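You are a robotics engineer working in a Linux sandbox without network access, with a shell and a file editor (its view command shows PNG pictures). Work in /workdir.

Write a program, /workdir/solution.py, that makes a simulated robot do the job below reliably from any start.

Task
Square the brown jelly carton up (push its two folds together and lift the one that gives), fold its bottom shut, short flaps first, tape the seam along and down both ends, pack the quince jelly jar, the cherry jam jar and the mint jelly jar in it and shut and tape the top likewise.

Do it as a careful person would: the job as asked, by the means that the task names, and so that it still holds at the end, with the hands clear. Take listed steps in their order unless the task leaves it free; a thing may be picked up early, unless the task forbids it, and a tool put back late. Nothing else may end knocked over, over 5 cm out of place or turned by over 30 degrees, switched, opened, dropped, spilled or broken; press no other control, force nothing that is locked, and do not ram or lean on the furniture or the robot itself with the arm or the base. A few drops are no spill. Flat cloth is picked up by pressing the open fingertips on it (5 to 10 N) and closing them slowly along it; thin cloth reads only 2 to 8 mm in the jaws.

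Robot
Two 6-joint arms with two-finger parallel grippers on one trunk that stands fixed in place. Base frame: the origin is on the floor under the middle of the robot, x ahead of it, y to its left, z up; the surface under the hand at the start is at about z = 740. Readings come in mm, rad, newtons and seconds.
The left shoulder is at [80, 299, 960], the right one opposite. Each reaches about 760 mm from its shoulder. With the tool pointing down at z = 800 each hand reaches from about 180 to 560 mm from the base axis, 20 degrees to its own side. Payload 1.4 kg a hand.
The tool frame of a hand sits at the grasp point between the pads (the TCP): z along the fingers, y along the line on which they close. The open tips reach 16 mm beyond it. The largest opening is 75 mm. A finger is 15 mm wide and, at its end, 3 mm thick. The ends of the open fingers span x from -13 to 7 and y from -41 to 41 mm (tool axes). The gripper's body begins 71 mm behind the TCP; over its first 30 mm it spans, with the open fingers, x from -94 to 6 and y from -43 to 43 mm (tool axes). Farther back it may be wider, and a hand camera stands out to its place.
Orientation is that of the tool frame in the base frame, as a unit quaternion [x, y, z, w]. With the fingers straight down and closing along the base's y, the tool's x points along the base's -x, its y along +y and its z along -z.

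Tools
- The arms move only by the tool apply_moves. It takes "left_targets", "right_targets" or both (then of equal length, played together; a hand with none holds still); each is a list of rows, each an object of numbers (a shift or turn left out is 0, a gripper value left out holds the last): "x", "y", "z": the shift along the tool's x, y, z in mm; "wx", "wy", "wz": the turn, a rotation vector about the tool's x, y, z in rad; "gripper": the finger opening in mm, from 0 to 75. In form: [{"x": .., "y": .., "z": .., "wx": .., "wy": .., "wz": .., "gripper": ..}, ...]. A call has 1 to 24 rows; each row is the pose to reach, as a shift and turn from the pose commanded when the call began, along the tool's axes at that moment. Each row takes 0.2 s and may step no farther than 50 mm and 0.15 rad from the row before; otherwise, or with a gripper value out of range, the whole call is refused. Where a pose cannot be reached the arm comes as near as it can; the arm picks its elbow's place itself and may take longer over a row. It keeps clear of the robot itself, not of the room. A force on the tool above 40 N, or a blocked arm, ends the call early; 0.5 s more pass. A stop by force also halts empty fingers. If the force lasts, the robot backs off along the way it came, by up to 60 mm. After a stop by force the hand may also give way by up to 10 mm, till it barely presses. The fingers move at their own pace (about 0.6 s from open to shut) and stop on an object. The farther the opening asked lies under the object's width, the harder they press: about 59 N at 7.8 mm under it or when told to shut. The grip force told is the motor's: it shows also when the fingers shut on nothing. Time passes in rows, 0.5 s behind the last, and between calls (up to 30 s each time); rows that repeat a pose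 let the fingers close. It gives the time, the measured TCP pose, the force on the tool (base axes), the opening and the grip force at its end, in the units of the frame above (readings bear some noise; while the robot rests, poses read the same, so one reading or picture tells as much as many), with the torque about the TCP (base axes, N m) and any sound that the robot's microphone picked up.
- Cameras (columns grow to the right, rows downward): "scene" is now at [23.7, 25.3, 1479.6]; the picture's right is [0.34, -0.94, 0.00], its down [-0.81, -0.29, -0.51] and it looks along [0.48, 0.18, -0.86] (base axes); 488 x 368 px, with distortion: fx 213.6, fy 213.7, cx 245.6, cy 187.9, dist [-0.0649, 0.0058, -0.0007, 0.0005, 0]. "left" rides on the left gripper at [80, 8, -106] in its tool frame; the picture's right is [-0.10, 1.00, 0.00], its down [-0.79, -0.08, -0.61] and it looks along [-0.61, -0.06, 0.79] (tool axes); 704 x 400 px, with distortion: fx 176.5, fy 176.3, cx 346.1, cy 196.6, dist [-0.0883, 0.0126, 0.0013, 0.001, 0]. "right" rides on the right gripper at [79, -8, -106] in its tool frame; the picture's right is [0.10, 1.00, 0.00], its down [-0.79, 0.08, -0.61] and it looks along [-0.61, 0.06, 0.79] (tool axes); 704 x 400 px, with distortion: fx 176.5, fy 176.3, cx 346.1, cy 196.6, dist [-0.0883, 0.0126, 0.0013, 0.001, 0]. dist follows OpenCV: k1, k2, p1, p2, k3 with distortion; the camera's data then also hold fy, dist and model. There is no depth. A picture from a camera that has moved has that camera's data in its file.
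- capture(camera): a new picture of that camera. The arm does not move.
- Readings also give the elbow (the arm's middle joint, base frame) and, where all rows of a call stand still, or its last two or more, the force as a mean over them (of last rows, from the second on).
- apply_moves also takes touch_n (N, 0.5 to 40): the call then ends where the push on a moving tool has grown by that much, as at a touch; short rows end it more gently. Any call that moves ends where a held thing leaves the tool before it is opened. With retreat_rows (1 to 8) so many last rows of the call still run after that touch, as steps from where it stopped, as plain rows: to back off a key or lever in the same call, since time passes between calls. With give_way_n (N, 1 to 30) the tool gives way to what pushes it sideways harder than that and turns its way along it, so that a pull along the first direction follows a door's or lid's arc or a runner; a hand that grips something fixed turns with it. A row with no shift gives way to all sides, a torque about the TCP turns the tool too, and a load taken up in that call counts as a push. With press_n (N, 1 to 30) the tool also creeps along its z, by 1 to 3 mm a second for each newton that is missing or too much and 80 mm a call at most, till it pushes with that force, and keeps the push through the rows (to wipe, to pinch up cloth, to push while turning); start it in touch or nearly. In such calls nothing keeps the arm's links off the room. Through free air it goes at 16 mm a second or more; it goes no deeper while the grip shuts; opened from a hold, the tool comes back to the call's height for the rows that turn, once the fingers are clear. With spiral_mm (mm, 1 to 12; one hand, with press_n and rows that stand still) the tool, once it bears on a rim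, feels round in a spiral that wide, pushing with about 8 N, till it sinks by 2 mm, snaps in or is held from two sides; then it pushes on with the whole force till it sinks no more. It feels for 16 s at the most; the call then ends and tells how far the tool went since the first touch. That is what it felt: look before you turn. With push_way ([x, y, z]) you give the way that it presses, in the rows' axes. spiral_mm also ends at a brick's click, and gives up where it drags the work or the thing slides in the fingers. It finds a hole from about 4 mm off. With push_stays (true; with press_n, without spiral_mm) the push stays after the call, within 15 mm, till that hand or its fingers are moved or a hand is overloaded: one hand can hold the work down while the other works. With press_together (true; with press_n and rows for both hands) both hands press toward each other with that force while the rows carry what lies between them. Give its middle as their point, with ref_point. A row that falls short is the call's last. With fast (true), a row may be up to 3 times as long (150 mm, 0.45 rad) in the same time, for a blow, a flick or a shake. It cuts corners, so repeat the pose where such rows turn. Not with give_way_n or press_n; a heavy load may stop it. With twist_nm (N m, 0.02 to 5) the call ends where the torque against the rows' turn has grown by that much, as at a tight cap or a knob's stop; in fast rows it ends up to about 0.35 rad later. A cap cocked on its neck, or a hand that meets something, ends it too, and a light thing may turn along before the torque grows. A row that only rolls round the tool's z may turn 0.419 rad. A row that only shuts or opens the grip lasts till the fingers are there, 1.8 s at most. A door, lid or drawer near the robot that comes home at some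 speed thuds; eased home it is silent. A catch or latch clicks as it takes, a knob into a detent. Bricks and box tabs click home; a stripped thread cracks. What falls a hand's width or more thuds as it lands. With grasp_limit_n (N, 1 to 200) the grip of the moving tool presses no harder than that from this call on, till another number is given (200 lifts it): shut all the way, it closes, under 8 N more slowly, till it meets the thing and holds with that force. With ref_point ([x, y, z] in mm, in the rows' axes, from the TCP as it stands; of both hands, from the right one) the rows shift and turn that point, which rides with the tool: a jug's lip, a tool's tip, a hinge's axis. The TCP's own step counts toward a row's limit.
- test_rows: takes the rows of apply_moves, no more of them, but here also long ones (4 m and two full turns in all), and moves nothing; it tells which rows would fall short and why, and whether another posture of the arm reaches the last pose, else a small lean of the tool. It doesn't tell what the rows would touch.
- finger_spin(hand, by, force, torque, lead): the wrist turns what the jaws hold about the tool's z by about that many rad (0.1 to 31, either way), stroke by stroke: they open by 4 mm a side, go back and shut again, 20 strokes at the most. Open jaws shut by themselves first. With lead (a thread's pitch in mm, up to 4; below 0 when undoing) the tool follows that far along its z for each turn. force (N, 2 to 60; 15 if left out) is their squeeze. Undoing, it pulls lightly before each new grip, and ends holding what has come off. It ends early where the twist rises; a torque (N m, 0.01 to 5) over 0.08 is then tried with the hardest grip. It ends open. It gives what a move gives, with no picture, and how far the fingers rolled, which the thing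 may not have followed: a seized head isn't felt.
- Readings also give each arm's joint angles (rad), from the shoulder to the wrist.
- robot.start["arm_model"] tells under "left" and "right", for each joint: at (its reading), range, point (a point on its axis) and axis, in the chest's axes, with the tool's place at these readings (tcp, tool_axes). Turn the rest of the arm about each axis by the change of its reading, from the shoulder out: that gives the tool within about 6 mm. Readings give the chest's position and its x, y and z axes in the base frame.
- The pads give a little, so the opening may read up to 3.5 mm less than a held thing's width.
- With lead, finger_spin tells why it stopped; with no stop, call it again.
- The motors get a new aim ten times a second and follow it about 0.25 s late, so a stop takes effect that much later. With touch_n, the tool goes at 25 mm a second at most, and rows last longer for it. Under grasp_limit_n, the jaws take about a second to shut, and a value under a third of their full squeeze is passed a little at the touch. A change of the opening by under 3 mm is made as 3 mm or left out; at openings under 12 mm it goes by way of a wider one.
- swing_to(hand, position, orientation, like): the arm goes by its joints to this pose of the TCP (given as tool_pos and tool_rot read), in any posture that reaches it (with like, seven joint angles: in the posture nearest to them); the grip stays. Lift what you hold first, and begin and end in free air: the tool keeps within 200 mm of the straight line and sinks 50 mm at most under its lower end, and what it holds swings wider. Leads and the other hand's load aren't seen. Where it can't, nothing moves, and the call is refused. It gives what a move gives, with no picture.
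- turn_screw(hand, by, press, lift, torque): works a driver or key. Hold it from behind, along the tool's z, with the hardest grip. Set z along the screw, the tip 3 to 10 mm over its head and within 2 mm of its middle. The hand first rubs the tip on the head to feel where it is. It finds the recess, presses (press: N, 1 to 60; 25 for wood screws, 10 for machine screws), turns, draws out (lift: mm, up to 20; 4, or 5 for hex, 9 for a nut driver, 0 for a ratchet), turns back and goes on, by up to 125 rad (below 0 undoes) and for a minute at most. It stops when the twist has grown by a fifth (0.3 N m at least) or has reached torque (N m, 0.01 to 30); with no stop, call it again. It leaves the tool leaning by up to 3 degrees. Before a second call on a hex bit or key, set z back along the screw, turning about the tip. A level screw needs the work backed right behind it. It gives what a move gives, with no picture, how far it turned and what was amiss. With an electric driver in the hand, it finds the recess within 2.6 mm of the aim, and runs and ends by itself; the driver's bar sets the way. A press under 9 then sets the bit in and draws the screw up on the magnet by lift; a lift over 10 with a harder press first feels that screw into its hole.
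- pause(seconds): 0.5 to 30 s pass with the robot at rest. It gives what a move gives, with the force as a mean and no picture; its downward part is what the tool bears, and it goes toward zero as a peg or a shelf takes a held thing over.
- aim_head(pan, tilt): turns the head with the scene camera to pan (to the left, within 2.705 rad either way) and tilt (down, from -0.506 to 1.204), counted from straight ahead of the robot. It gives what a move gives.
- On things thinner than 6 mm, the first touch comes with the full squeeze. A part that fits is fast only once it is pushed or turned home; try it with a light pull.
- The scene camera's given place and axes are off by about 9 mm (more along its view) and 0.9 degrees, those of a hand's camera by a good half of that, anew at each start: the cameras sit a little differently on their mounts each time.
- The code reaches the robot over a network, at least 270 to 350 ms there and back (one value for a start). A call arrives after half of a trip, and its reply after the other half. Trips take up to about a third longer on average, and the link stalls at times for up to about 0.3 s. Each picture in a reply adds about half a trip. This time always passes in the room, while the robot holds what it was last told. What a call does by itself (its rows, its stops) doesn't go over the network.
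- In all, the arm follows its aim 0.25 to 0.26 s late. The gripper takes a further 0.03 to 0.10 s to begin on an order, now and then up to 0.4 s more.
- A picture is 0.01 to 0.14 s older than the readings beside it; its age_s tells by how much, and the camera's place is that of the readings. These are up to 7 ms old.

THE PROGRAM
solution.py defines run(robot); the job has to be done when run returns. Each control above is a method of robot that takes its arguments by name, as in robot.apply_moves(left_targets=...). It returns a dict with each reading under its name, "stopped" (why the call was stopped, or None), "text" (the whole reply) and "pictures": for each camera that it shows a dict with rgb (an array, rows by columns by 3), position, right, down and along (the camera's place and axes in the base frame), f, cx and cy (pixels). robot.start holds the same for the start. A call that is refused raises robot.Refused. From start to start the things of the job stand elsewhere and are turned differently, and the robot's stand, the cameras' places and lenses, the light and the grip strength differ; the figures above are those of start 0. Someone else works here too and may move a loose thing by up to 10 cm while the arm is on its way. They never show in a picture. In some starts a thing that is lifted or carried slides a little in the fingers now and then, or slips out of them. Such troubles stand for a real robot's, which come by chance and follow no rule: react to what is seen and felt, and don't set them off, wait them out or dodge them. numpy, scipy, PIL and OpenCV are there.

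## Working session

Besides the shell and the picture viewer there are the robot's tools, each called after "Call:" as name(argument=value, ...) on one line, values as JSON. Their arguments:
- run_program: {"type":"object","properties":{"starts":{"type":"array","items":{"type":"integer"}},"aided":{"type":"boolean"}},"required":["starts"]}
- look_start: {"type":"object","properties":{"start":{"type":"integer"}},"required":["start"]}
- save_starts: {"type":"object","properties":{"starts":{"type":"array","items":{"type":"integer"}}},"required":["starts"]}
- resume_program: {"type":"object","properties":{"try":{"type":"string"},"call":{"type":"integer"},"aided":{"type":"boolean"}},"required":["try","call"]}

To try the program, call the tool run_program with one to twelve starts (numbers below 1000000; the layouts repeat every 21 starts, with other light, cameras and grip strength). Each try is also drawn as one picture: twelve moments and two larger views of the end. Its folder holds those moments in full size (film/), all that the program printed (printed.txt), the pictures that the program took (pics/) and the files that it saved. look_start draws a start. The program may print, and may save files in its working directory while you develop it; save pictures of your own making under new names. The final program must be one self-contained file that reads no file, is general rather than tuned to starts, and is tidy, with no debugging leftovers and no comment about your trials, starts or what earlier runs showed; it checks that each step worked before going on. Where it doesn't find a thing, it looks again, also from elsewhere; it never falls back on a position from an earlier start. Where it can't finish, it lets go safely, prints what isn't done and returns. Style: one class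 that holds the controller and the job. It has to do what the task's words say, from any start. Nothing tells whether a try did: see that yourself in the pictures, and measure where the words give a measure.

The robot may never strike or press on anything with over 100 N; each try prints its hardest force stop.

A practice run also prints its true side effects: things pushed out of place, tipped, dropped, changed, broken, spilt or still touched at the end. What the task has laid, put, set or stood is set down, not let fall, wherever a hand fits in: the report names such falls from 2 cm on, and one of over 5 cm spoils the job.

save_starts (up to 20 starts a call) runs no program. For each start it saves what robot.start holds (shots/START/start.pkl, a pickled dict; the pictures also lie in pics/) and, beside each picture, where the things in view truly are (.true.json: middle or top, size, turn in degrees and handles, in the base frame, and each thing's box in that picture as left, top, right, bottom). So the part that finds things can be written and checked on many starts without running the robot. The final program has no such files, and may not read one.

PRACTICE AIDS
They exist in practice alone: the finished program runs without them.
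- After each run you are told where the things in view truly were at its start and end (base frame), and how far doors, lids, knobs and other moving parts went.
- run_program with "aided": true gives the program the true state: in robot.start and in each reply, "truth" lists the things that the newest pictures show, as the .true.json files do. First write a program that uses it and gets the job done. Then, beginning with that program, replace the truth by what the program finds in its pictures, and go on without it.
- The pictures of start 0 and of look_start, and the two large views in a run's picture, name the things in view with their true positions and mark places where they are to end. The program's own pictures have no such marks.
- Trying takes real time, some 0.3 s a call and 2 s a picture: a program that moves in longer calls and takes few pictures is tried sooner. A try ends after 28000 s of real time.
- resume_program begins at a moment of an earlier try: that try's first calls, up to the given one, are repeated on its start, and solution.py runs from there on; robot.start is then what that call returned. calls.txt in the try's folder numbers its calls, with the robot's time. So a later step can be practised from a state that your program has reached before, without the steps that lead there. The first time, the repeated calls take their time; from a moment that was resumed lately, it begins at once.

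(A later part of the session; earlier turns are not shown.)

```bash
cd /workdir && sed -n 1,330p src/e_steps.py
```

```text
    # ------------------------------------------------------------ jars

    def grasp(self, hand, at, slope, height, skip=None):
        """The best way to grip a jar standing there with the fingers leaning so, and the room that it leaves."""
        outward, turns = bearing(at - FOOT[hand]), np.arange(-100, 101, 20)
        ways = [Way(level(at, height), leaning(heading(outward + by), slope), 75) for by in turns]
        rooms = self.room(hand, [[way, backed(way, 35), backed(way, 25, 65)] for way in ways], skip)
        k = np.argmax(np.minimum(rooms, 22) - np.abs(turns) / 10)
        return ways[k], rooms[k]

    def packing_grasp(self, name, at):
        """The hand, the way and the room for gripping a jar by its lid, as the carton is narrow."""
        options = [(hand, *self.grasp(hand, at, -SLOTS[name][2], JAR_TOP - 4, name)) for hand in HANDS]
        return max(options, key=lambda option: option[2])

    def take_jar(self, hand, name, way):
        """Picks a jar up, after looking at it again from just short of the grip if the hand doesn't hide it."""
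        self.travel(hand, backed(way, 25, 65))
        at, upright = self.jars[name], way.R[2, 2] < -0.9
        for view in map(self.look, (hand, 'scene') if way.R[2, 2] < -0.8 else ('scene',)):
            shifts = [jar.at - at for jar in find_jars(view, at, 60) if norm(jar.at - at) < 25]
            if shifts and view.name == hand:
                at = at + (shifts[0] if upright else (shifts[0] @ way.R[:, 1]) * way.R[:, 1])
            if shifts:
                break
        else:
            if upright or in_sight(view, at):
                raise RuntimeError('the jar is not where it was')
        self.pick(hand, way._replace(p=level(at, way.p[2])), 35, 52, jar_balls(at), JAR_WEIGHT, at - 38 * UP)

    def shift_jar(self, name, costs):
        """Carries a jar to the cheapest free cell of the map that a hand can take it to."""
        at = self.jars[name]
        taken = ball_distance(self.things(name), GRID + 30 * UP) < 68
        taken |= (panel_distance(self.panels(), GRID + 30 * UP) < 60) | (self.free < 50)
        costs = np.where(taken, np.inf, costs + 150 * self.hidden + 0.1 * norm(GRID - at))[::2, ::2]
        grips = [(hand, slope, TABLE + 45 + slope / 5) for slope in (0, 20, 35, 48, 58) for hand in HANDS]
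        grips = [(grip, way) for grip in grips for way, room in [self.grasp(grip[0], at, *grip[1:], name)] if room > 8]
        for k in np.argsort(costs, None)[:np.isfinite(costs).sum()]:
            spot = GRID[::2, ::2].reshape(-1, 3)[k]
            for (hand, slope, height), way in grips:
                if abs(norm((spot - FOOT[hand])[:2]) - 330 - 4.5 * slope) < 150:
                    end, room = self.grasp(hand, spot, slope, height, name)
                    if room > 12 and self.packing_grasp(name, spot)[2] > 20:
                        self.take_jar(hand, name, way)
                        del self.jars[name]
                        try:
                            return self.put(hand, end)
                        finally:
                            self.jars[name] = level(spot, JAR_TOP)
        raise RuntimeError('there is nowhere to put a jar')

    def in_the_way(self, points):
        """How deep points lie in the space that hands and carton sweep."""
        x, y, _ = np.moveaxis(points - self.site, -1, 0)
        return np.maximum(np.minimum(155 - np.abs(x - 420), 470 - np.abs(y - 10)),
                          np.minimum(220 - np.abs(x - 420), 190 - np.abs(y)))

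    def clear_jars(self):
        """Takes the jars out of the way of the work, the lying carton's way to its place included."""
        states = [self.carton]
        if self.stance == 'lying' and self.carton[WALL_ANGLE] < SQUARE:
            while self.carton[WALL_ANGLE] < AJAR and self.next_slide(states[-1]).any():
                states += list(states[-1] + np.linspace(0.25, 1, 4)[:, None] * self.next_slide(states[-1]))
            states.append(sheared(states[-1], 150))

        def depth(points):
            swept = np.min([panel_distance(carton_panels(self.stance, state), points + 30 * UP) for state in states], 0)
            kept = ball_distance(gun_balls(*self.gun_stand), points + 29 * UP)
            return np.max([self.in_the_way(points), 55 - swept, 70 - kept], 0)

        for _ in range(3 * len(SLOTS)):
            names = [name for name, at in self.jars.items() if depth(level(at, TABLE)) > 0]
            if not names:
                return
            costs = np.interp(depth(GRID), [-45, -12, -8, 500], [0, 70, 1e4, 1.05e4]) + AWKWARD
            self.shift_jar(min(names, key=lambda name: self.on_map(REACH, self.jars[name])), costs)
            self.park()
        raise RuntimeError('the jars stay in the way')

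    def pack(self, name):
        """Stands a jar in the carton; one that is far off is first brought nearer."""
        along, across, slope = SLOTS[name]
        self.park()
        self.locate()
        if self.tries and self.count_as_packed(name, map(self.look, ('scene', *HANDS))):
            return
        self.drag(345, 0, 180, 40)
        self.find_jars()
        for _ in range(3):
            hand, way, room = self.packing_grasp(name, self.jars[name])
            if room > 10:
                break
            self.shift_jar(name, AWKWARD + 1e3 * (panel_distance(self.panels(), GRID) < 130))
            self.park()
        else:
            raise RuntimeError('a jar is out of reach')
        middle, d, i = self.carton_frame()

        def inside(place, z, slope, grip=None):
            return Way(level(middle + place * d + across * i, z), leaning(-d, -slope), grip)

        self.take_jar(hand, name, way)
        origin = self.jars.pop(name)
        try:
            self.travel(hand, inside(10, 1003, -18))
            self.confirm()
            first = min(along, 62) if not 0 < along < 60 else 15
            self.follow(hand, inside(15, 940, -5), inside(first, 900, slope), step=25)
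            self.settle(hand)
            self.follow(hand, inside(first, 828, slope), inside(along, 828, slope), step=18)
            self.release(hand, inside(along, 814 if along > 0 else 811, slope, 61))
            self.follow(hand, inside(along, 880, slope), inside(10, 960, -12), inside(10, 1000, -18), step=30)
            if not self.count_as_packed(name, [self.look(hand)]) and not self.count_as_packed(name, self.views(middle)):
                raise RuntimeError('a jar does not stand in the carton')
        except RuntimeError:
            self.jars[name] = origin
            raise

    def place_in_carton(self, point):
        """A point's place along and across the upright carton, or None if it lies outside."""
        middle, d, i = self.carton_frame()
        place = vec(d, i) @ (point - middle)
        return place if self.stance == 'upright' and (np.abs(place) < (HALF_LENGTH, HALF_WIDTH)).all() else None

    def count_as_packed(self, name, views):
        """Whether a view shows a jar in the carton besides those already packed."""
        for view in views:
            for jar in find_jars(view, self.carton, 130):
                place = self.place_in_carton(jar.at)
                if place is not None and all(norm(place - other) > 32 for other in self.packed.values()):
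                    self.packed[name] = place
                    self.jars.pop(name, None)
                    return True
        return False

    # ------------------------------------------------------------ squaring up

    def next_slide(self, state):
        """The next change that takes the flat carton toward its place: first shifts, then turns."""
        miss = np.r_[self.site[:2] + (420, -22) - sheared(state, FLAT)[:2], wrap(-90 - state[2]), np.zeros(9)]
        if norm(miss[:2]) < 18 and abs(miss[2]) < 5:
            return 0 * miss
        miss[2] = np.clip(miss[2], -70, 70) if norm(miss[:2]) < 70 else 0
        return miss

    def slide(self):
        """Slides the flat carton to its place under the fingertips: one hand shifts it, both hands turn it."""
        for _ in range(7):
            self.take_stock()
            change = self.next_slide(self.carton)
            if not change.any():
                return
            states = sheared(self.carton, FLAT) + np.linspace(0, 1, 7)[:, None] * change
            above = 45 + 150 * sin(self.carton[WALL_ANGLE])
            if change[2]:
                offset = vec(135 * sin(states[3, 2]), 105 * cos(states[3, 2]), 0)
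                paths = {hand: [fingertip(level(state, TABLE + 9) + SIDE[hand] * turn(UP, state[2]) @ offset,
                                          leaning(EX, 11), 0, -7 * UP) for state in states] for hand in HANDS}
            else:
                plans = []
                for hand, place, toward, slope in product(HANDS, (-100, 0, 100), range(0, 360, 30), (0, 15, 30)):
                    ways = [fingertip(level(state, TABLE + 9) + place * heading(state[2]),
                                      leaning(heading(toward), slope), 75, -12 * UP) for state in states]
                    plans.append((hand, abs(place) / 20 + slope / 5, [backed(ways[0], above), *ways, backed(ways[-1], above)]))
                hand, ways = self.best(plans)
                paths = {hand: ways[1:-1]}
            first = {hand: ways[0] for hand, ways in paths.items()}
            self.approach(raised(first, above))
            self.move(raised(first, 12), step=15)
            self.move(raised(first, 0), first, step=4)
            self.expect('lying', self.carton + change)
            self.move(*[{hand: dragging(*ways[k:k + 2]) for hand, ways in paths.items()} for k in range(6)], step=12)
            last = {hand: ways[-1] for hand, ways in paths.items()}
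            self.move(last, raised(last, 0), raised(last, above))
        raise RuntimeError('the flat carton does not slide to its place')

    def best(self, plans, skip='carton'):
        """Of plans, each a hand, a cost and ways, the cheapest that leaves enough room."""
        rated = []
        for hand in {plan[0] for plan in plans}:
            own = [plan for plan in plans if plan[0] == hand]
            rooms = self.room(hand, [ways for _, _, ways in own], skip)
            rated += [(min(room, 40) - cost, hand, ways) for room, (_, cost, ways) in zip(rooms, own) if room > 0]
        if not rated:
            raise RuntimeError('no hand reaches there')
        return max(rated, key=lambda plan: plan[0])[1:]

    def approach(self, ways):
        """Brings the hands to their first ways, and looks whether the carton is still there."""
        for hand, way in ways.items():
            self.travel(hand, way)
        self.confirm()

    def lower_folds(self):
        """The edges of the wall that the carton lies on, the direction from left to right, and the side for the cameras."""
        u = heading(self.carton[2])
        middle = carton_middle('lying', sheared(self.carton, 0)) - 75 * u
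        return middle - 110 * u, middle + 110 * u, u, cross(u, UP)

    def pop_open(self):
        """Pushes the two folds together, lifts the one that gives, and holds the walls square."""
        (left, right, u, camera), start = self.lower_folds(), self.carton[WALL_ANGLE]
        stop, right, rise = level(left - 8 * u, TABLE + TIP_CORNER), right - 6 * u, 0

        def folds(angle, push=0, radius=151, out=2.5, gap=0):
            tip = hinged(right, -u, angle - 90, radius + gap, out - 3.5)[0] + rise * UP
            return {'left': fingertip(stop, edgewise(u, 50, camera), 0, push * u - 3 * UP),
                    'right': fingertip(tip, edgewise(-u, 50, camera), 0, -push * u)}

        # The right fingertip has to meet its fold within 2 mm in height, so it first feels for the table.
        touch = folds(start, gap=30)
        touch['right'] = touch['right']._replace(p=level(touch['right'].p, touch['left'].p[2]), force=-3 * UP)
        self.approach(raised(touch, 45))
        self.move(raised(touch, 10), raised(touch, 0), touch, touch, step=7)
        rise = self.felt('right')[2] - stop[2] + (self.tries + 1) % 3 - 1
        height = folds(start)['right'].p[2]
        self.move(folds(start, gap=30))
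        for gap in (22, 15, *range(9, -25, -3)):
            self.move(folds(start, gap=gap))
            lag = self.felt('right', NONE) - level(self.goal['right'].p, height)
            if lag @ u > 5:
                break
            rise -= 0.6 * lag[2]
        stop, right = self.felt('left'), right + (gap + lag @ u) * u
        self.move(*[folds(start, push) for push in range(2, 6)], step=4)
        self.move(*[folds(*row) for row in POP if start < 8 or row[0] > start + 5 and row[1] < 10], step=15)
        share, _, state = self.fit(self.look('scene'), 'lying', sheared(self.carton, 90))
        if share < 0.55 or state[WALL_ANGLE] < 70:
            self.move(*[folds(angle, 0, 145, 8) for angle in (65, 40, 20)], folds(10, gap=25), step=15)
            raise RuntimeError('the carton stays flat')
        self.guesses.append(('lying', sheared(state, 30)))
        self.expect('lying', state)

    def square_up(self):
        """Opens the carton and bends its walls well past square, a fold between the jaws, as they spring back."""
        def fork(angle, down=0, over=0, out=0):
            _, along, outward = hinged(right, -u, angle - 90, 0)
            tip = right + 150 * along + (3 / sin(angle / 2) - 12 / np.tan(np.radians(angle / 2)) + out) * unit(along + u)
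            return fingertip(tip, edgewise(-u, min(62, 90 - angle / 2), camera), 24, -down * along - over * outward)

        def stop(back, up, slope=58):
            return fingertip(left - back * u + up * UP, edgewise(u, slope, camera))

        self.take_stock()
        if self.carton[WALL_ANGLE] > SQUARE:
            return
        popped = self.carton[WALL_ANGLE] < AJAR
        if popped:
            self.slide()
            self.pop_open()
        (left, right, u, camera), start = self.lower_folds(), self.carton[WALL_ANGLE]
        if popped:
            self.move(*[{'left': stop(2, 0), 'right': fork(start, 3, 3, out)} for out in (12, 6, 0, 0)])
        else:
            self.approach({'left': stop(25, 35), 'right': fork(start, out=55)})
            self.move({'left': stop(14, 0), 'right': fork(start, out=20)}, {'left': stop(4, 0), 'right': fork(start)}, step=10)
        self.follow('right', *[fork(a, np.interp(a, [35, 70], [1, 4]), np.interp(a, [35, 80], [1, 3]))
                               for a in np.arange(106, start, -8)[::-1]])
        self.follow('left', stop(105, 25), stop(200, 70, 35))
        self.follow('right', *[fork(a, np.interp(a, [114, 140], [3.5, 2.5]), np.interp(a, [114, 140], [3.5, 6]))
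                               for a in np.linspace(114, 142, 6)], step=15)
        self.wait(4 + 4 * self.tries)
        self.follow('right', *[fork(a, 2, (a - 90) / 20) for a in (130, 120, 110, 100, 90)], fork(88), fork(86, out=50))
        self.guesses += [('lying', sheared(self.carton, angle)) for angle in (60, 75)]
        self.expect('lying', sheared(self.carton, 86))
        self.park()
        self.locate()
        if self.carton[WALL_ANGLE] < SQUARE:
            raise RuntimeError('the carton springs back')

    # ------------------------------------------------------------ turning and moving the carton

    def tip_over(self, inward, reach, grip, roll, start, top, end):
        """Takes the carton between the open hands and turns its top away from the robot by a quarter."""
        def hold(at, share=0, gap=0, force=8, line=-EY):
            angle = roll + 90 * share
            tilt = min(18, np.degrees(np.arcsin(min(1, 0.225 / abs(cos(angle))))))
            return clamp(at, line, reach + gap, angle, tilt + gap / 3, grip, force)

        self.approach(hold(start + 15 * UP, 0, 28, 0, inward))
        self.move(*[hold(start, 0, gap, force, inward) for gap, force in ((22, 0), (0, 0), (0, 8))], step=10)
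        above = vec(start[0], end[1], top)
        self.move(hold(start + 10 * UP, line=inward), hold(above),
                  *[hold(above + share * (level(end, top) - above), share) for share in np.linspace(0, 1, 16)[1:]],
                  hold(end + 15 * UP, 1), step=15)
        self.move(hold(end - 2 * UP, 1), step=4)
        self.move(hold(end, 1, 0, 0), hold(end, 1, 8, 0), hold(end, 0.85, 26, 0), step=10)

    def stand_up(self):
        """Stands the square carton on its top flaps, bottom up."""
        self.take_stock()
        if self.stance == 'lying':
            middle, d, _ = self.carton_frame()
            end = self.site + vec(390, 0, 866)
            self.tip_over(d, 114, 60, -55, middle, 905, end)
            self.expect('stilted', np.r_[end[:2], 90, 90, np.zeros(8)])
            self.park()
            self.locate()
        if self.stance != 'stilted':
            raise RuntimeError('the carton has not turned')

    def drag(self, x, y, yaw, tolerance=14):
        """Pinches a long flap's edge and draws the standing carton to a place."""
        def pinch(state, side, place, slope, way_round):
            inward, angle = -side * heading(state[2] + 90), state[9 - side]
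            hinge = carton_middle(self.stance, state) + LONG_HINGE * UP - HALF_WIDTH * inward + place * heading(state[2])
            return Way(hinged(hinge, inward, angle, FLAP - 23, -3.5)[0],
                       turn(cross(UP, inward), angle) @ leaning(way_round * heading(state[2]), slope), 45)

        for _ in range(4):
            self.park()
            self.locate()
            change = np.r_[self.site[:2] + (x, y) - self.carton[:2], yaw - self.carton[2], np.zeros(9)]
            if norm(change[:2]) < tolerance and abs(change[2]) < tolerance / 2.8:
                return
            plans = []
            for hand, *grip in product(HANDS, (1, -1), (-60, 0, 60), (-15, 0, 15, 30), (1, -1)):
                ways = [pinch(state, *grip) for state in self.carton + np.linspace(0, 1, 7)[:, None] * change]
                plans.append((hand, abs(grip[1]) / 20, [backed(ways[0], 0, 62), *ways, backed(ways[-1], 0, 62)]))
            hand, ways = self.best(plans)
            self.approach({hand: ways[0]})
            self.follow(hand, ways[1])
            self.follow(hand, *[ways[1]._replace(grip=0)] * 2, grasp_limit_n=30)
            self.expect(self.stance, self.carton + change)
            self.follow(hand, *[backed(way, 3)._replace(grip=0) for way in ways[1:-1]], ways[-2]._replace(grip=0),
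                        step=18, swing=0.08)
            self.follow(hand, ways[-2], ways[-2], ways[-1], grasp_limit_n=200)
        raise RuntimeError('the carton does not follow to its place')
```

```bash
cd /workdir && sed -n 331,640p src/e_steps.py
```

```text
    def turn_upright(self):
        """Turns the carton in two quarter turns onto its taped bottom."""
        self.take_stock()
        if self.stance == 'stilted':
            if abs(self.carton[2] - 180) > 6:
                middle = carton_middle(self.stance, self.carton)
                self.approach(clamp(middle + 20 * UP, -EY, 150, 0, 27, 75))
                self.move(*[clamp(middle, -EY, reach, 0, 27, 75, force)
                            for reach, force in ((132, 0), (82, 0), (82, 3), (82, 3), (82, 0), (110, 0))], step=10)
                self.expect('stilted', np.r_[self.carton[:2], 180, self.carton[3:]])
                self.locate()
            middle, _, i = self.carton_frame()
            end = self.site + vec(420, 0, 853)
            self.tip_over(i, 80, 40, -50, middle, 925, end)
            self.expect('on end', np.r_[end[:2], -90, 90, np.zeros(4), np.full(4, 90)])
            self.locate()
        if self.stance == 'on end':
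            middle, d, i = self.carton_frame()
            end = self.site + vec(345, 0, 806)
            self.tip_over(d, 80, 40, -42, middle - 14 * i, 885, end)
            self.expect('upright', np.r_[end[:2], 180, 90, np.full(4, 90), np.zeros(4)])
            self.park()
            self.locate()
        if self.stance != 'upright':
            raise RuntimeError('the carton has not turned')

    # ------------------------------------------------------------ flaps

    def read_flaps(self, flaps, least, most):
        view = self.look('scene')
        for flap in flaps:
            self.estimate[CARTON[8 + flap]] = flap_angle(view, self.stance, self.carton, flap, least, most)
        return self.carton[8:][list(flaps)]

    def fold_short_flaps(self):
        self.drag(395, 0, 90)
        middle, d, _ = self.carton_frame()

        def push(left, left_force, right, right_force, out=0):
            ways = {}
            for hand, angle, force in (('left', left, left_force), ('right', right, right_force)):
                inward = -SIDE[hand] * d
                tip, _, outward = hinged(middle + SHORT_HINGE * UP - HALF_LENGTH * inward, inward, angle, 55, out)
                slope = np.interp(angle, [0, 90, 98, 150], [60, 45, 35, 20])
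                ways[hand] = fingertip(tip, leaning(inward, slope), 20, -force * outward)
            return ways

        start, crease = self.carton[[9, 11]], CREASE[self.stance]
        self.approach(push(start[0], 0, start[1], 0, 45))
        self.move(push(start[0], 0, start[1], 0, 15), *[push(*row) for row in FOLD + crease if row[0] >= start.min()])
        self.wait(5 + 3 * self.tries)
        self.move(*[push(*row) for row in crease[::-1]], *[push(a, 0, a, 0) for a in (80, 60, 45)], push(45, 0, 45, 0, 40))
        self.estimate[CARTON[[9, 11]]] = 90 if self.stance == 'stilted' else 62, 90
        self.park()
        self.locate()
        if (self.read_flaps((1, 3), 0, 110) < (76 if self.stance == 'stilted' else 45, 76)).any():
            raise RuntimeError('a short flap springs back')

    def long_flap(self, hand):
        """A hand's work on the long flap on its side: its push is corrected by how far the fingertip lags."""
        middle, d, i = self.carton_frame()
        inward = SIDE[hand] * i
        hinge = middle + LONG_HINGE * UP - HALF_WIDTH * inward + (50 if self.packed else 35) * d
        return SimpleNamespace(hand=hand, hinge=hinge, inward=inward, toward=heading(-65 * SIDE[hand]), push=0, pull=0,
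                               start=max(self.carton[9 + SIDE[hand]] - 8, 0))

    def on_flap(self, flap, angle, out=0, force=None):
        flap.tip, flap.along, flap.outward = hinged(flap.hinge, flap.inward, angle, 55, out)
        if force is None:
            force = NONE if out else flap.pull * flap.along - (7.7 * min(angle / 21, 1) + flap.push) * flap.outward
        return fingertip(flap.tip, leaning(flap.toward, np.interp(angle, [0, 90], [70, 52])), 0, force)

    def fold_long(self, flaps, beside=lambda angle: {}):
        """Folds long flaps level; beside gives the way of a hand that meanwhile holds something down."""
        self.move({flap.hand: self.on_flap(flap, flap.start, 8) for flap in flaps})
        for angle in (0, 8, 16, 26, 38, 50, 62, 74, 85):
            ways = {flap.hand: self.on_flap(flap, max(angle, flap.start), 4 * (angle < flap.start)) for flap in flaps}
            self.move(ways | beside(angle))
            for flap in flaps:
                lag = flap.tip - self.felt(flap.hand)
                flap.push = np.clip(flap.push - 0.18 * lag @ flap.outward, -3, 5)
                flap.pull = np.clip(flap.pull + 0.18 * lag @ flap.along, -1.2, 1.2)
        self.move({flap.hand: self.on_flap(flap, 90, force=-9 * UP) for flap in flaps})

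    def fold_in_turn(self, left, right):
        """Folds the long flaps one by one, as the near short flap has to be held down on the jars."""
        middle, d, i = self.carton_frame()

        def near(angle, force=0, out=0, sideways=0):
            tip, _, outward = hinged(middle + SHORT_HINGE * UP + HALF_LENGTH * d - 30 * i, -d, angle, 34, out)
            return fingertip(tip, leaning(-d, np.interp(angle, [55, 90], [35, 15])), 0, sideways * i - force * outward)

        def brace(angle):
            return 4 * min(1, angle / 16) * cos(angle)

        def holding(angle):
            slope, force = (np.interp(angle, [50, 74], ends) for ends in ((33, 52), (20, 9)))
            return fingertip(tip, leaning(right.toward, slope), 0, -force * UP - brace(angle) * (angle < 55) * i)

        self.approach({'left': near(55, 0, 70), 'right': self.on_flap(right, 0, 50)})
        self.follow('left', near(55, 0, 10), near(62, 2), near(75, 6), near(90, 10), near(98, 20), step=12)
        self.fold_long([right], lambda angle: {'left': near(98, 20, 0, brace(angle))})
        tip, outside = self.felt('right'), self.on_flap(left, 0, 50)
        self.follow('left', near(98), near(90, 0, 115), backed(outside, 70), outside)
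        self.follow('right', fingertip(tip, leaning(right.toward, 44), 0, -11 * UP), holding(0))
        self.fold_long([left], lambda angle: {'right': holding(angle)})

    def fold_long_flaps(self):
        """Folds both long flaps. The left hand then spreads its fingers over the two, and the right one is free."""
        left, right = map(self.long_flap, HANDS)
        if self.packed and right.start < 15:
            self.fold_in_turn(left, right)
        else:
            self.approach({flap.hand: self.on_flap(flap, flap.start, 40) for flap in (left, right)})
            self.fold_long([left, right])
        tip = self.felt('left')

        def spread(opening, roll, force, shared=0, slope=50):
            R = turn(left.toward, roll) @ leaning(left.toward, slope)
            way = fingertip(tip - opening / 2 * R[:, 1], R, opening, -force * UP)
            return way._replace(point=TIP + opening / 2 * (1 - shared) * EY)

        self.follow('left', *[spread(opening, -15, 9) for opening in (0, 12, 24, 36, 48, 56, 56)], spread(56, -6, 9),
                    spread(56, 0, 9), spread(56, 0, 12, 0.7))
        at = self.felt('right')
        self.follow('right', *[fingertip(at - out * right.inward + up * UP, leaning(right.toward, 52))
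                               for out, up in ((0, 0), (20, 25), (130, 100))])
        self.follow('left', spread(56, 0, 13, 1, 40), spread(56, 0, 18, 1, 28))
        self.estimate[CARTON[UPPER_FLAPS]] = 90
        if self.read_flaps((0, 2), 30, 100).min() < 62:
            raise RuntimeError('a long flap springs back')
        self.estimate[CARTON[UPPER_FLAPS]] = 90

    # ------------------------------------------------------------ taping

    def choose_gun_stand(self):
        """Finds a pose for the gun, out of the way of the work, from which it can be taken with the grip for taping."""
        spots = GRID[::2, ::2][((self.free > 55) & (norm((GRID - FOOT['right'])[..., :2]) < 600))[::2, ::2]]
        poses = [(level(spot, GUN_HEIGHT), lying_axes(yaw)) for spot in spots for yaw in range(-60, 121, 15)]
        balls = np.array([gun_balls(*pose)[:, :3] for pose in poses])
        costs = np.maximum(self.in_the_way(balls).max(1), 0) + np.maximum(35 - self.on_map(self.table, balls), 0).mean(1)
        costs += [0.1 * norm(at - self.gun[0]) for at, _ in poses]
        cheap = np.argsort(costs)[:1500]
        grips = [on_gun(*poses[k], TAPING_GRIP) for k in cheap]
        rooms = self.room('right', [[grip, backed(grip, 35, 65)] for grip in grips], 'all')
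        cheap = cheap[np.argsort(costs[cheap] - np.minimum(rooms, 25) + 1e3 * (rooms < 5))][:np.sum(rooms >= 5)]
        for k in cheap[:100]:
            if self.room('right', [ways for _, _, ways in gun_carries(self.gun, poses[k])], 'all').max() > 10:
                self.gun_stand = poses[k]
                return
        raise RuntimeError('there is no place for the tape gun')

    def take_gun(self, grip):
        """Looks at the gun again from above the grip, and picks it up."""
        self.travel('right', backed(on_gun(*self.gun, grip), 35, 65))
        handle = self.gun[0] + self.gun[1] @ HANDLE
        for camera in ('right', 'scene'):
            guns = [gun for gun in find_gun(self.look(camera), handle, 90) if gun.axes[2, 2] * self.gun[1][2, 2] > 0]
            if guns and norm(guns[0].at - self.gun[0]) < 25:
                break
        else:
            raise RuntimeError('the tape gun is not where it was')
        at, axes = self.gun = guns[0].at, guns[0].axes
        self.pick('right', on_gun(at, axes, grip), 200, 22, gun_balls(at, axes), GUN_WEIGHT, at + axes @ GUN_BALANCE)

    def carry_gun(self, at, axes):
        for _ in range(3):
            self.find_gun()
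            if norm(at - self.gun[0]) < 25 and angle_between(axes, self.gun[1]) < 0.2:
                return
            start, end = self.best(gun_carries(self.gun, (at, axes)), 'gun')[1][:2]
            self.take_gun(start._replace(p=(start.p - self.gun[0]) @ self.gun[1], R=self.gun[1].T @ start.R))
            self.put_gun(end, (at, axes))
        raise RuntimeError('the tape gun does not stay where it is laid')

    def put_gun(self, way, pose):
        self.gun = None
        try:
            self.put('right', way)
        finally:
            self.gun = pose
        self.park('right')

    def seal(self, x):
        """Shuts the long flaps and tapes them."""
        self.take_stock()
        self.carry_gun(*self.gun_stand)
        if self.tries:
            self.read_flaps((0, 2), 0, 90)
        self.drag(x, 10, 150, 14 if self.carton[8] < 20 else 30)
        try:
            self.fold_long_flaps()
            self.tape()
        except RuntimeError:
            self.estimate[CARTON[[8, 10]]] = np.minimum(self.carton[[8, 10]], 45)
            raise
        self.check_tape()

    def tape(self):
        """Takes the gun and tapes up the far end, along the seam and down the near end."""
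        middle, d, i = self.carton_frame()
        top, drift = middle + 52 * UP, np.zeros(3)
        lever = (ROLLER - TAPING_GRIP.p) @ TAPING_GRIP.R

        def roll(along, up, tilt, ahead=0, down=0):
            axes = rolling_axes(d, tilt)
            way = on_gun(top + along * d + up * UP + drift - axes @ ROLLER, axes, TAPING_GRIP)
            return way._replace(grip=None, force=ahead * d - down * UP, point=lever)

        def run(rows, steer=False):
            for group in [[row] for row in rows] if steer else [rows]:
                self.follow('right', *[roll(*row) for row in group], step=5, swing=0.06)
                if steer:
                    lag = top + group[0][0] * d + group[0][1] * UP - self.felt('right', lever)
                    drift[:] += 0.6 * np.clip(lag - (lag @ d) * d * bool(group[0][3]), -10, 10)

        def beside(up, force=NONE):
            return fingertip(top + (2.5 + up) * UP - 52 * i + 20 * d, leaning(heading(-105), 45), 0, force)

        self.take_gun(TAPING_GRIP)
        origin, self.gun, self.snapped = self.gun, None, False
        try:
            self.travel('right', roll(-180, -45, -4))
            self.check_gun_grip()
            self.follow('right', roll(-158, -60, -8), step=12)
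            run(RUN_UP, True)
            run(FIRST_END)
            held = self.goal['left']
            self.follow('left', backed(held, 0), backed(held, 25), beside(25), beside(2), beside(0, -18 * UP), step=12)
            run(SEAM)
            run(OVER_EDGE, True)
            self.follow('left', beside(0, 3 * d - 19 * UP))
            run(LAST_END)
            for tilt in (34, 28, 22):
                if tilt > 30 or not self.snapped:
                    run([(125, -62, tilt, -5, 0)])
            run([(150, -62, 30), (170, -50, 30)])
            self.follow('left', beside(0), beside(30))
            self.park('left')
        except RuntimeError:
            self.gun = origin
            raise
        self.put_gun(on_gun(*origin, TAPING_GRIP), origin)

    def check_gun_grip(self):
        """Makes sure that the gun has not slid in the fingers."""
        view = self.look('right')
        p, R = true_chain('right', self.errors('right'), view.q, view.loads)[:2]
        axes = R @ TAPING_GRIP.R.T
        if norm(hub_shift(view, p - axes @ TAPING_GRIP.p, axes)) > 9:
            raise RuntimeError('the tape gun has slid in the fingers')

    def check_tape(self):
        """Looks whether the tape lies along the seam and down both ends."""
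        self.locate()
        middle, d, i = self.carton_frame()
        top, view = middle + 53 * UP, self.look('scene')
        shares = [taped(view, top, d, i, (-100, 100)), taped(view, top + 113 * d, -UP, i, (12, 36))]
        self.travel('right', next(self.viewpoints('right', top - 113 * d - 25 * UP, 1, d)))
        shares.append(taped(self.look('right'), top - 113 * d, -UP, i, (12, 36)))
        self.park()
        if np.any(np.array(shares) < 0.5):
            raise RuntimeError('the tape does not hold')

    # ------------------------------------------------------------ the whole job

    def steps(self):
        return [('find the carton', self.find_flat_carton), ('calibrate', self.calibrate),
                ('find the jars and the tape gun', self.survey), ('find a place for the tape gun', self.choose_gun_stand),
                ('make room', self.slide), ('lay the tape gun ready', lambda: self.carry_gun(*self.gun_stand)),
                ('calibrate there', self.calibrate),
                ('square the carton up', self.square_up), ('turn it bottom up', self.stand_up),
                ("fold the bottom's short flaps", self.fold_short_flaps), ('shut and tape the bottom', self.seal, 437),
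                ('turn the carton upright', self.turn_upright),
                *[(f'pack the {name} jar', self.pack, name) for name in SLOTS],
                ("fold the top's short flaps", self.fold_short_flaps), ('shut and tape the top', self.seal, 450),
                ('put the tape gun back', lambda: self.carry_gun(*self.gun_home)),
                ('take the hands clear', self.park)]

    def attempt(self, step, *arguments):
        """Tries a step a few times, and tells what went wrong last if it never works."""
        for self.tries in range(TRIES):
            try:
                step(*arguments)
                return None
            except (RuntimeError, self.robot.Refused) as trouble:
                last = trouble
            try:
                self.withdraw()
            except (RuntimeError, self.robot.Refused) as trouble:
                last = trouble
        return last

    def work(self):
        steps = self.steps()
        for k, (_, *step) in enumerate(steps):
            trouble = self.attempt(*step)
            if trouble:
                print(f'Gave up, as {trouble}. Not done:', '; '.join(words for words, *_ in steps[k:]))
                return


def run(robot):
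    CartonPacker(robot).work()
```

```bash
cd /workdir && cat src/c_ways.py; cat runs/072_start24/log.txt | cut -c1-260 | head -70
```

```text
# ---------------------------------------------------------------- ways of the hands

def fingertip(tip, R, grip=0, force=NONE):
    return Way(tip - 16 * R[:, 2], R, grip, force)


def leaning(toward, slope):
    """Tool axes that lean toward a level direction, with the camera behind and the jaws side by side."""
    return frame(lean(toward, slope), cross(UP, toward))


def edgewise(toward, slope, camera):
    """Tool axes that lean toward a level direction, with the camera beside and one jaw over the other."""
    return frame(lean(toward, slope), cross(lean(toward, slope), camera))


def backed(way, up, back=0):
    """The way raised and drawn back along the fingers, without its force."""
    return way._replace(p=way.p + up * UP - back * way.R[:, 2], force=NONE)


def raised(ways, up, back=0):
    return {hand: backed(way, up, back) for hand, way in ways.items()}


def dragging(start, end):
    """The end of a stroke that presses down, with the pull that friction calls for."""
    return end._replace(force=end.force - 0.35 * end.force[2] * unit(end.p - start.p))


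def between(start, end, share):
    """The pose and the forces on the hand part of the way from one way to another."""
    R = start.R @ rodrigues(share * rotvec(start.R.T @ end.R))
    forces = [(start.point, (share - 1) * start.force), (end.point, -share * end.force)]
    return start.p + share * (end.p - start.p), R, forces


def row_count(hand, start, end):
    """How many rows a straight move of the joints needs."""
    p, R = chain(hand, np.linspace(start, end, 13))[:2]
    return max(1, int(np.ceil(12 * max(norm(np.diff(p, axis=0)).max() / 45, angle_between(R[1:], R[:-1]).max() / 0.135))))


def clamp(middle, inward, reach, roll, tilt, grip, force=0):
    """Both hands pointing at each other across the carton, rolled about that line and tilted off it."""
    down, ways = turn(inward, -roll) @ -UP, {}
    for hand in HANDS:
        push = SIDE[hand] * inward
        z = push * cos(tilt) + down * sin(tilt)
        ways[hand] = fingertip(middle - reach * push, frame(z, cross(z, down)), grip, force * push)
    return ways


def hinged(hinge, inward, angle, radius, out=0):
    """A fingertip's place on the outside of a flap, the direction up the flap, and that out of it."""
    along, outward = UP * cos(angle) + inward * sin(angle), UP * sin(angle) - inward * cos(angle)
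    return hinge + radius * along + (3.5 + out) * outward, along, outward


def gun_grip(place, slope, camera_ahead):
    """A hold on the handle, in the gun's own axes."""
    return Way(vec(place, HANDLE[1], -5), frame(lean(EX, slope), -EY if camera_ahead else EY), 60)


def on_gun(at, axes, grip):
    return grip._replace(p=at + axes @ grip.p, R=axes @ grip.R)


def gun_carries(start, end):
    """Plans for carrying the gun from one pose to another, one for each hold on its handle."""
    plans = []
    for place, slope, camera_ahead in product((-50, -75, -100), (-30, -15, 0, 15, 30, 40, 50), (False, True)):
        ways = [on_gun(*pose, gun_grip(place, slope, camera_ahead)) for pose in (start, end)]
        plans.append(('right', abs(slope) / 5 - place / 10, ways + [backed(way, 35, 65) for way in ways]))
    return plans


def rolling_axes(along, tilt):
    """Axes of the gun when it stands on its roller, tilted toward the way that it goes."""
    x, y = lean(-along, tilt), UP * sin(tilt) - along * cos(tilt)
    return np.column_stack([x, y, cross(x, y)])


def jar_balls(at):
    return vec(*[(*at[:2], TABLE + height, 34) for height in (20, 52)])


def gun_balls(at, axes):
    return np.c_[at + GUN_BALLS[:, :3] @ axes.T, GUN_BALLS[:, 3]]


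def ball_distance(balls, points):
    return (norm(points[..., None, :] - balls[:, :3]) - balls[:, 3]).min(-1)
== 0 find the carton call 0 t=0 cpu=1
  #6 measure scene 0.94 lying [ 502.9 -215.2  -82.8    2. ] | true [ 514.6 -205.8  747.6] -82.6 open 2 tilt 1 
== 1 calibrate call 6 t=9 cpu=1
  #32 measure scene 0.94 lying [ 512.6 -217.2  -83.3    2. ] | true [ 514.6 -205.8  747.6] -82.6 open 2 tilt 1 
== 2 find the jars and the tape gun call 57 t=108 cpu=6
  #62 jars quin[ 328.9 -124.9] cher[556.2  47.4] mint[ 424.8 -476.2] | quin[ 329 -117  776] cher[556  61 776] mint[ 435 -468  776] blue[ 539 -606  769]y10
TROUBLE #88 the tape gun is not to be seen ['survey:1993', 'survey:1191', 'find_gun:1969', 'find_gun:1238']
  #94 jars quin[ 328.9 -124.9] cher[556.2  47.4] mint[ 428.8 -477. ] | quin[ 329 -117  776] cher[556  61 776] mint[ 435 -468  776] blue[ 539 -606  769]y10
TROUBLE #118 the tape gun is not to be seen ['survey:1993', 'survey:1191', 'find_gun:1969', 'find_gun:1238']
  #140 gun [ 531. -615.  769.] 11 1 | blue[ 539 -606  769]y10
  site [0. 0. 0.]
== 3 find a place for the tape gun call 141 t=275 cpu=20
== 4 make room call 141 t=275 cpu=20
  #165 pick right [ 325.6 -126.   785. ] z [0.0, 0.0, -1.0] | quin[ 329 -117  776] cher[556  61 776] mint[ 435 -468  776]
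    width 53.2
  #171 release right [ 300. -520.  785.] width 53.2
  #180 pick right [556.2  47.4 792. ] z [0.47, 0.33, -0.82] | quin[ 312 -515  776] cher[635  36 776] mint[ 435 -468  776]
TROUBLE #184 the grip missed ['slide:1397', 'take_stock:1246', 'clear_jars:1324', 'shift_jar:1292', 'take_jar:1276', 'pick:1972', 'pick:997']
  #192 jars quin[ 301.4 -521.5] cher[634.   21.2] mint[ 428.8 -477. ] | quin[ 312 -515  776] cher[635  36 776] mint[ 435 -468  776] blue[ 539 -606  769]y10
  #194 pick right [634.   21.2 796.6] z [0.74, 0.41, -0.53] | quin[ 312 -515  776] cher[635  36 776] mint[ 435 -468  776]
    width 49.5
  #200 release right [240.  380.  796.6] width 49.5
   !! #202 apply_moves None ["right hand out of reach, approached as far as the arm can: row 3 (row 3: the arm would meet the robot's body; short by 4.0 mm and 0.0 rad)"]
TROUBLE #202 a pose was out of reach ['slide:1397', 'take_stock:1246', 'clear_jars:1324', 'shift_jar:1295', 'put:1012', 'release:1974', 'release:1006', 'follow:882', 'move:879', 'play:1986', 'play:863']
  #204 release right [634.   21.2 796.6] width 49.5
TROUBLE #241 the tape gun is not to be seen ['slide:1397', 'take_stock:1245', 'find_gun:1969', 'find_gun:1238']
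  #243 jars quin[ 301.5 -515.8] cher[632.4  19.2] mint[ 428.8 -477. ] | quin[ 312 -515  776] cher[633  34 776] mint[ 435 -468  776] blue[ 539 -606  769]y10
TROUBLE #273 the tape gun is not to be seen ['slide:1397', 'take_stock:1245', 'find_gun:1969', 'find_gun:1238']
  #303 gun [ 530. -615.  769.] 10 1 | blue[ 539 -606  769]y10
  #305 pick right [632.1  19.2 794.6] z [0.65, 0.36, -0.67] | quin[ 312 -515  776] cher[633  34 776] mint[ 435 -468  776]
    width 49.5
  #312 release right [ 300.  -620.   794.6] width 49.5
  #325 measure scene 0.96 lying [423.6 -25.8 -82.6   2. ] | true [423.6 -14.8 747.2] -82.1 open 2 tilt 1 
  #325 jars quin[ 305. -522.] cher[ 299.5 -615.5] mint[ 428.8 -477. ] | quin[ 312 -515  776] cher[ 312 -615  776] mint[ 435 -468  776] blue[ 539 -606  769]y10
TROUBLE #354 the tape gun is not to be seen ['slide:1397', 'take_stock:1245', 'find_gun:1969', 'find_gun:1238']
== END call 355 t=702
```

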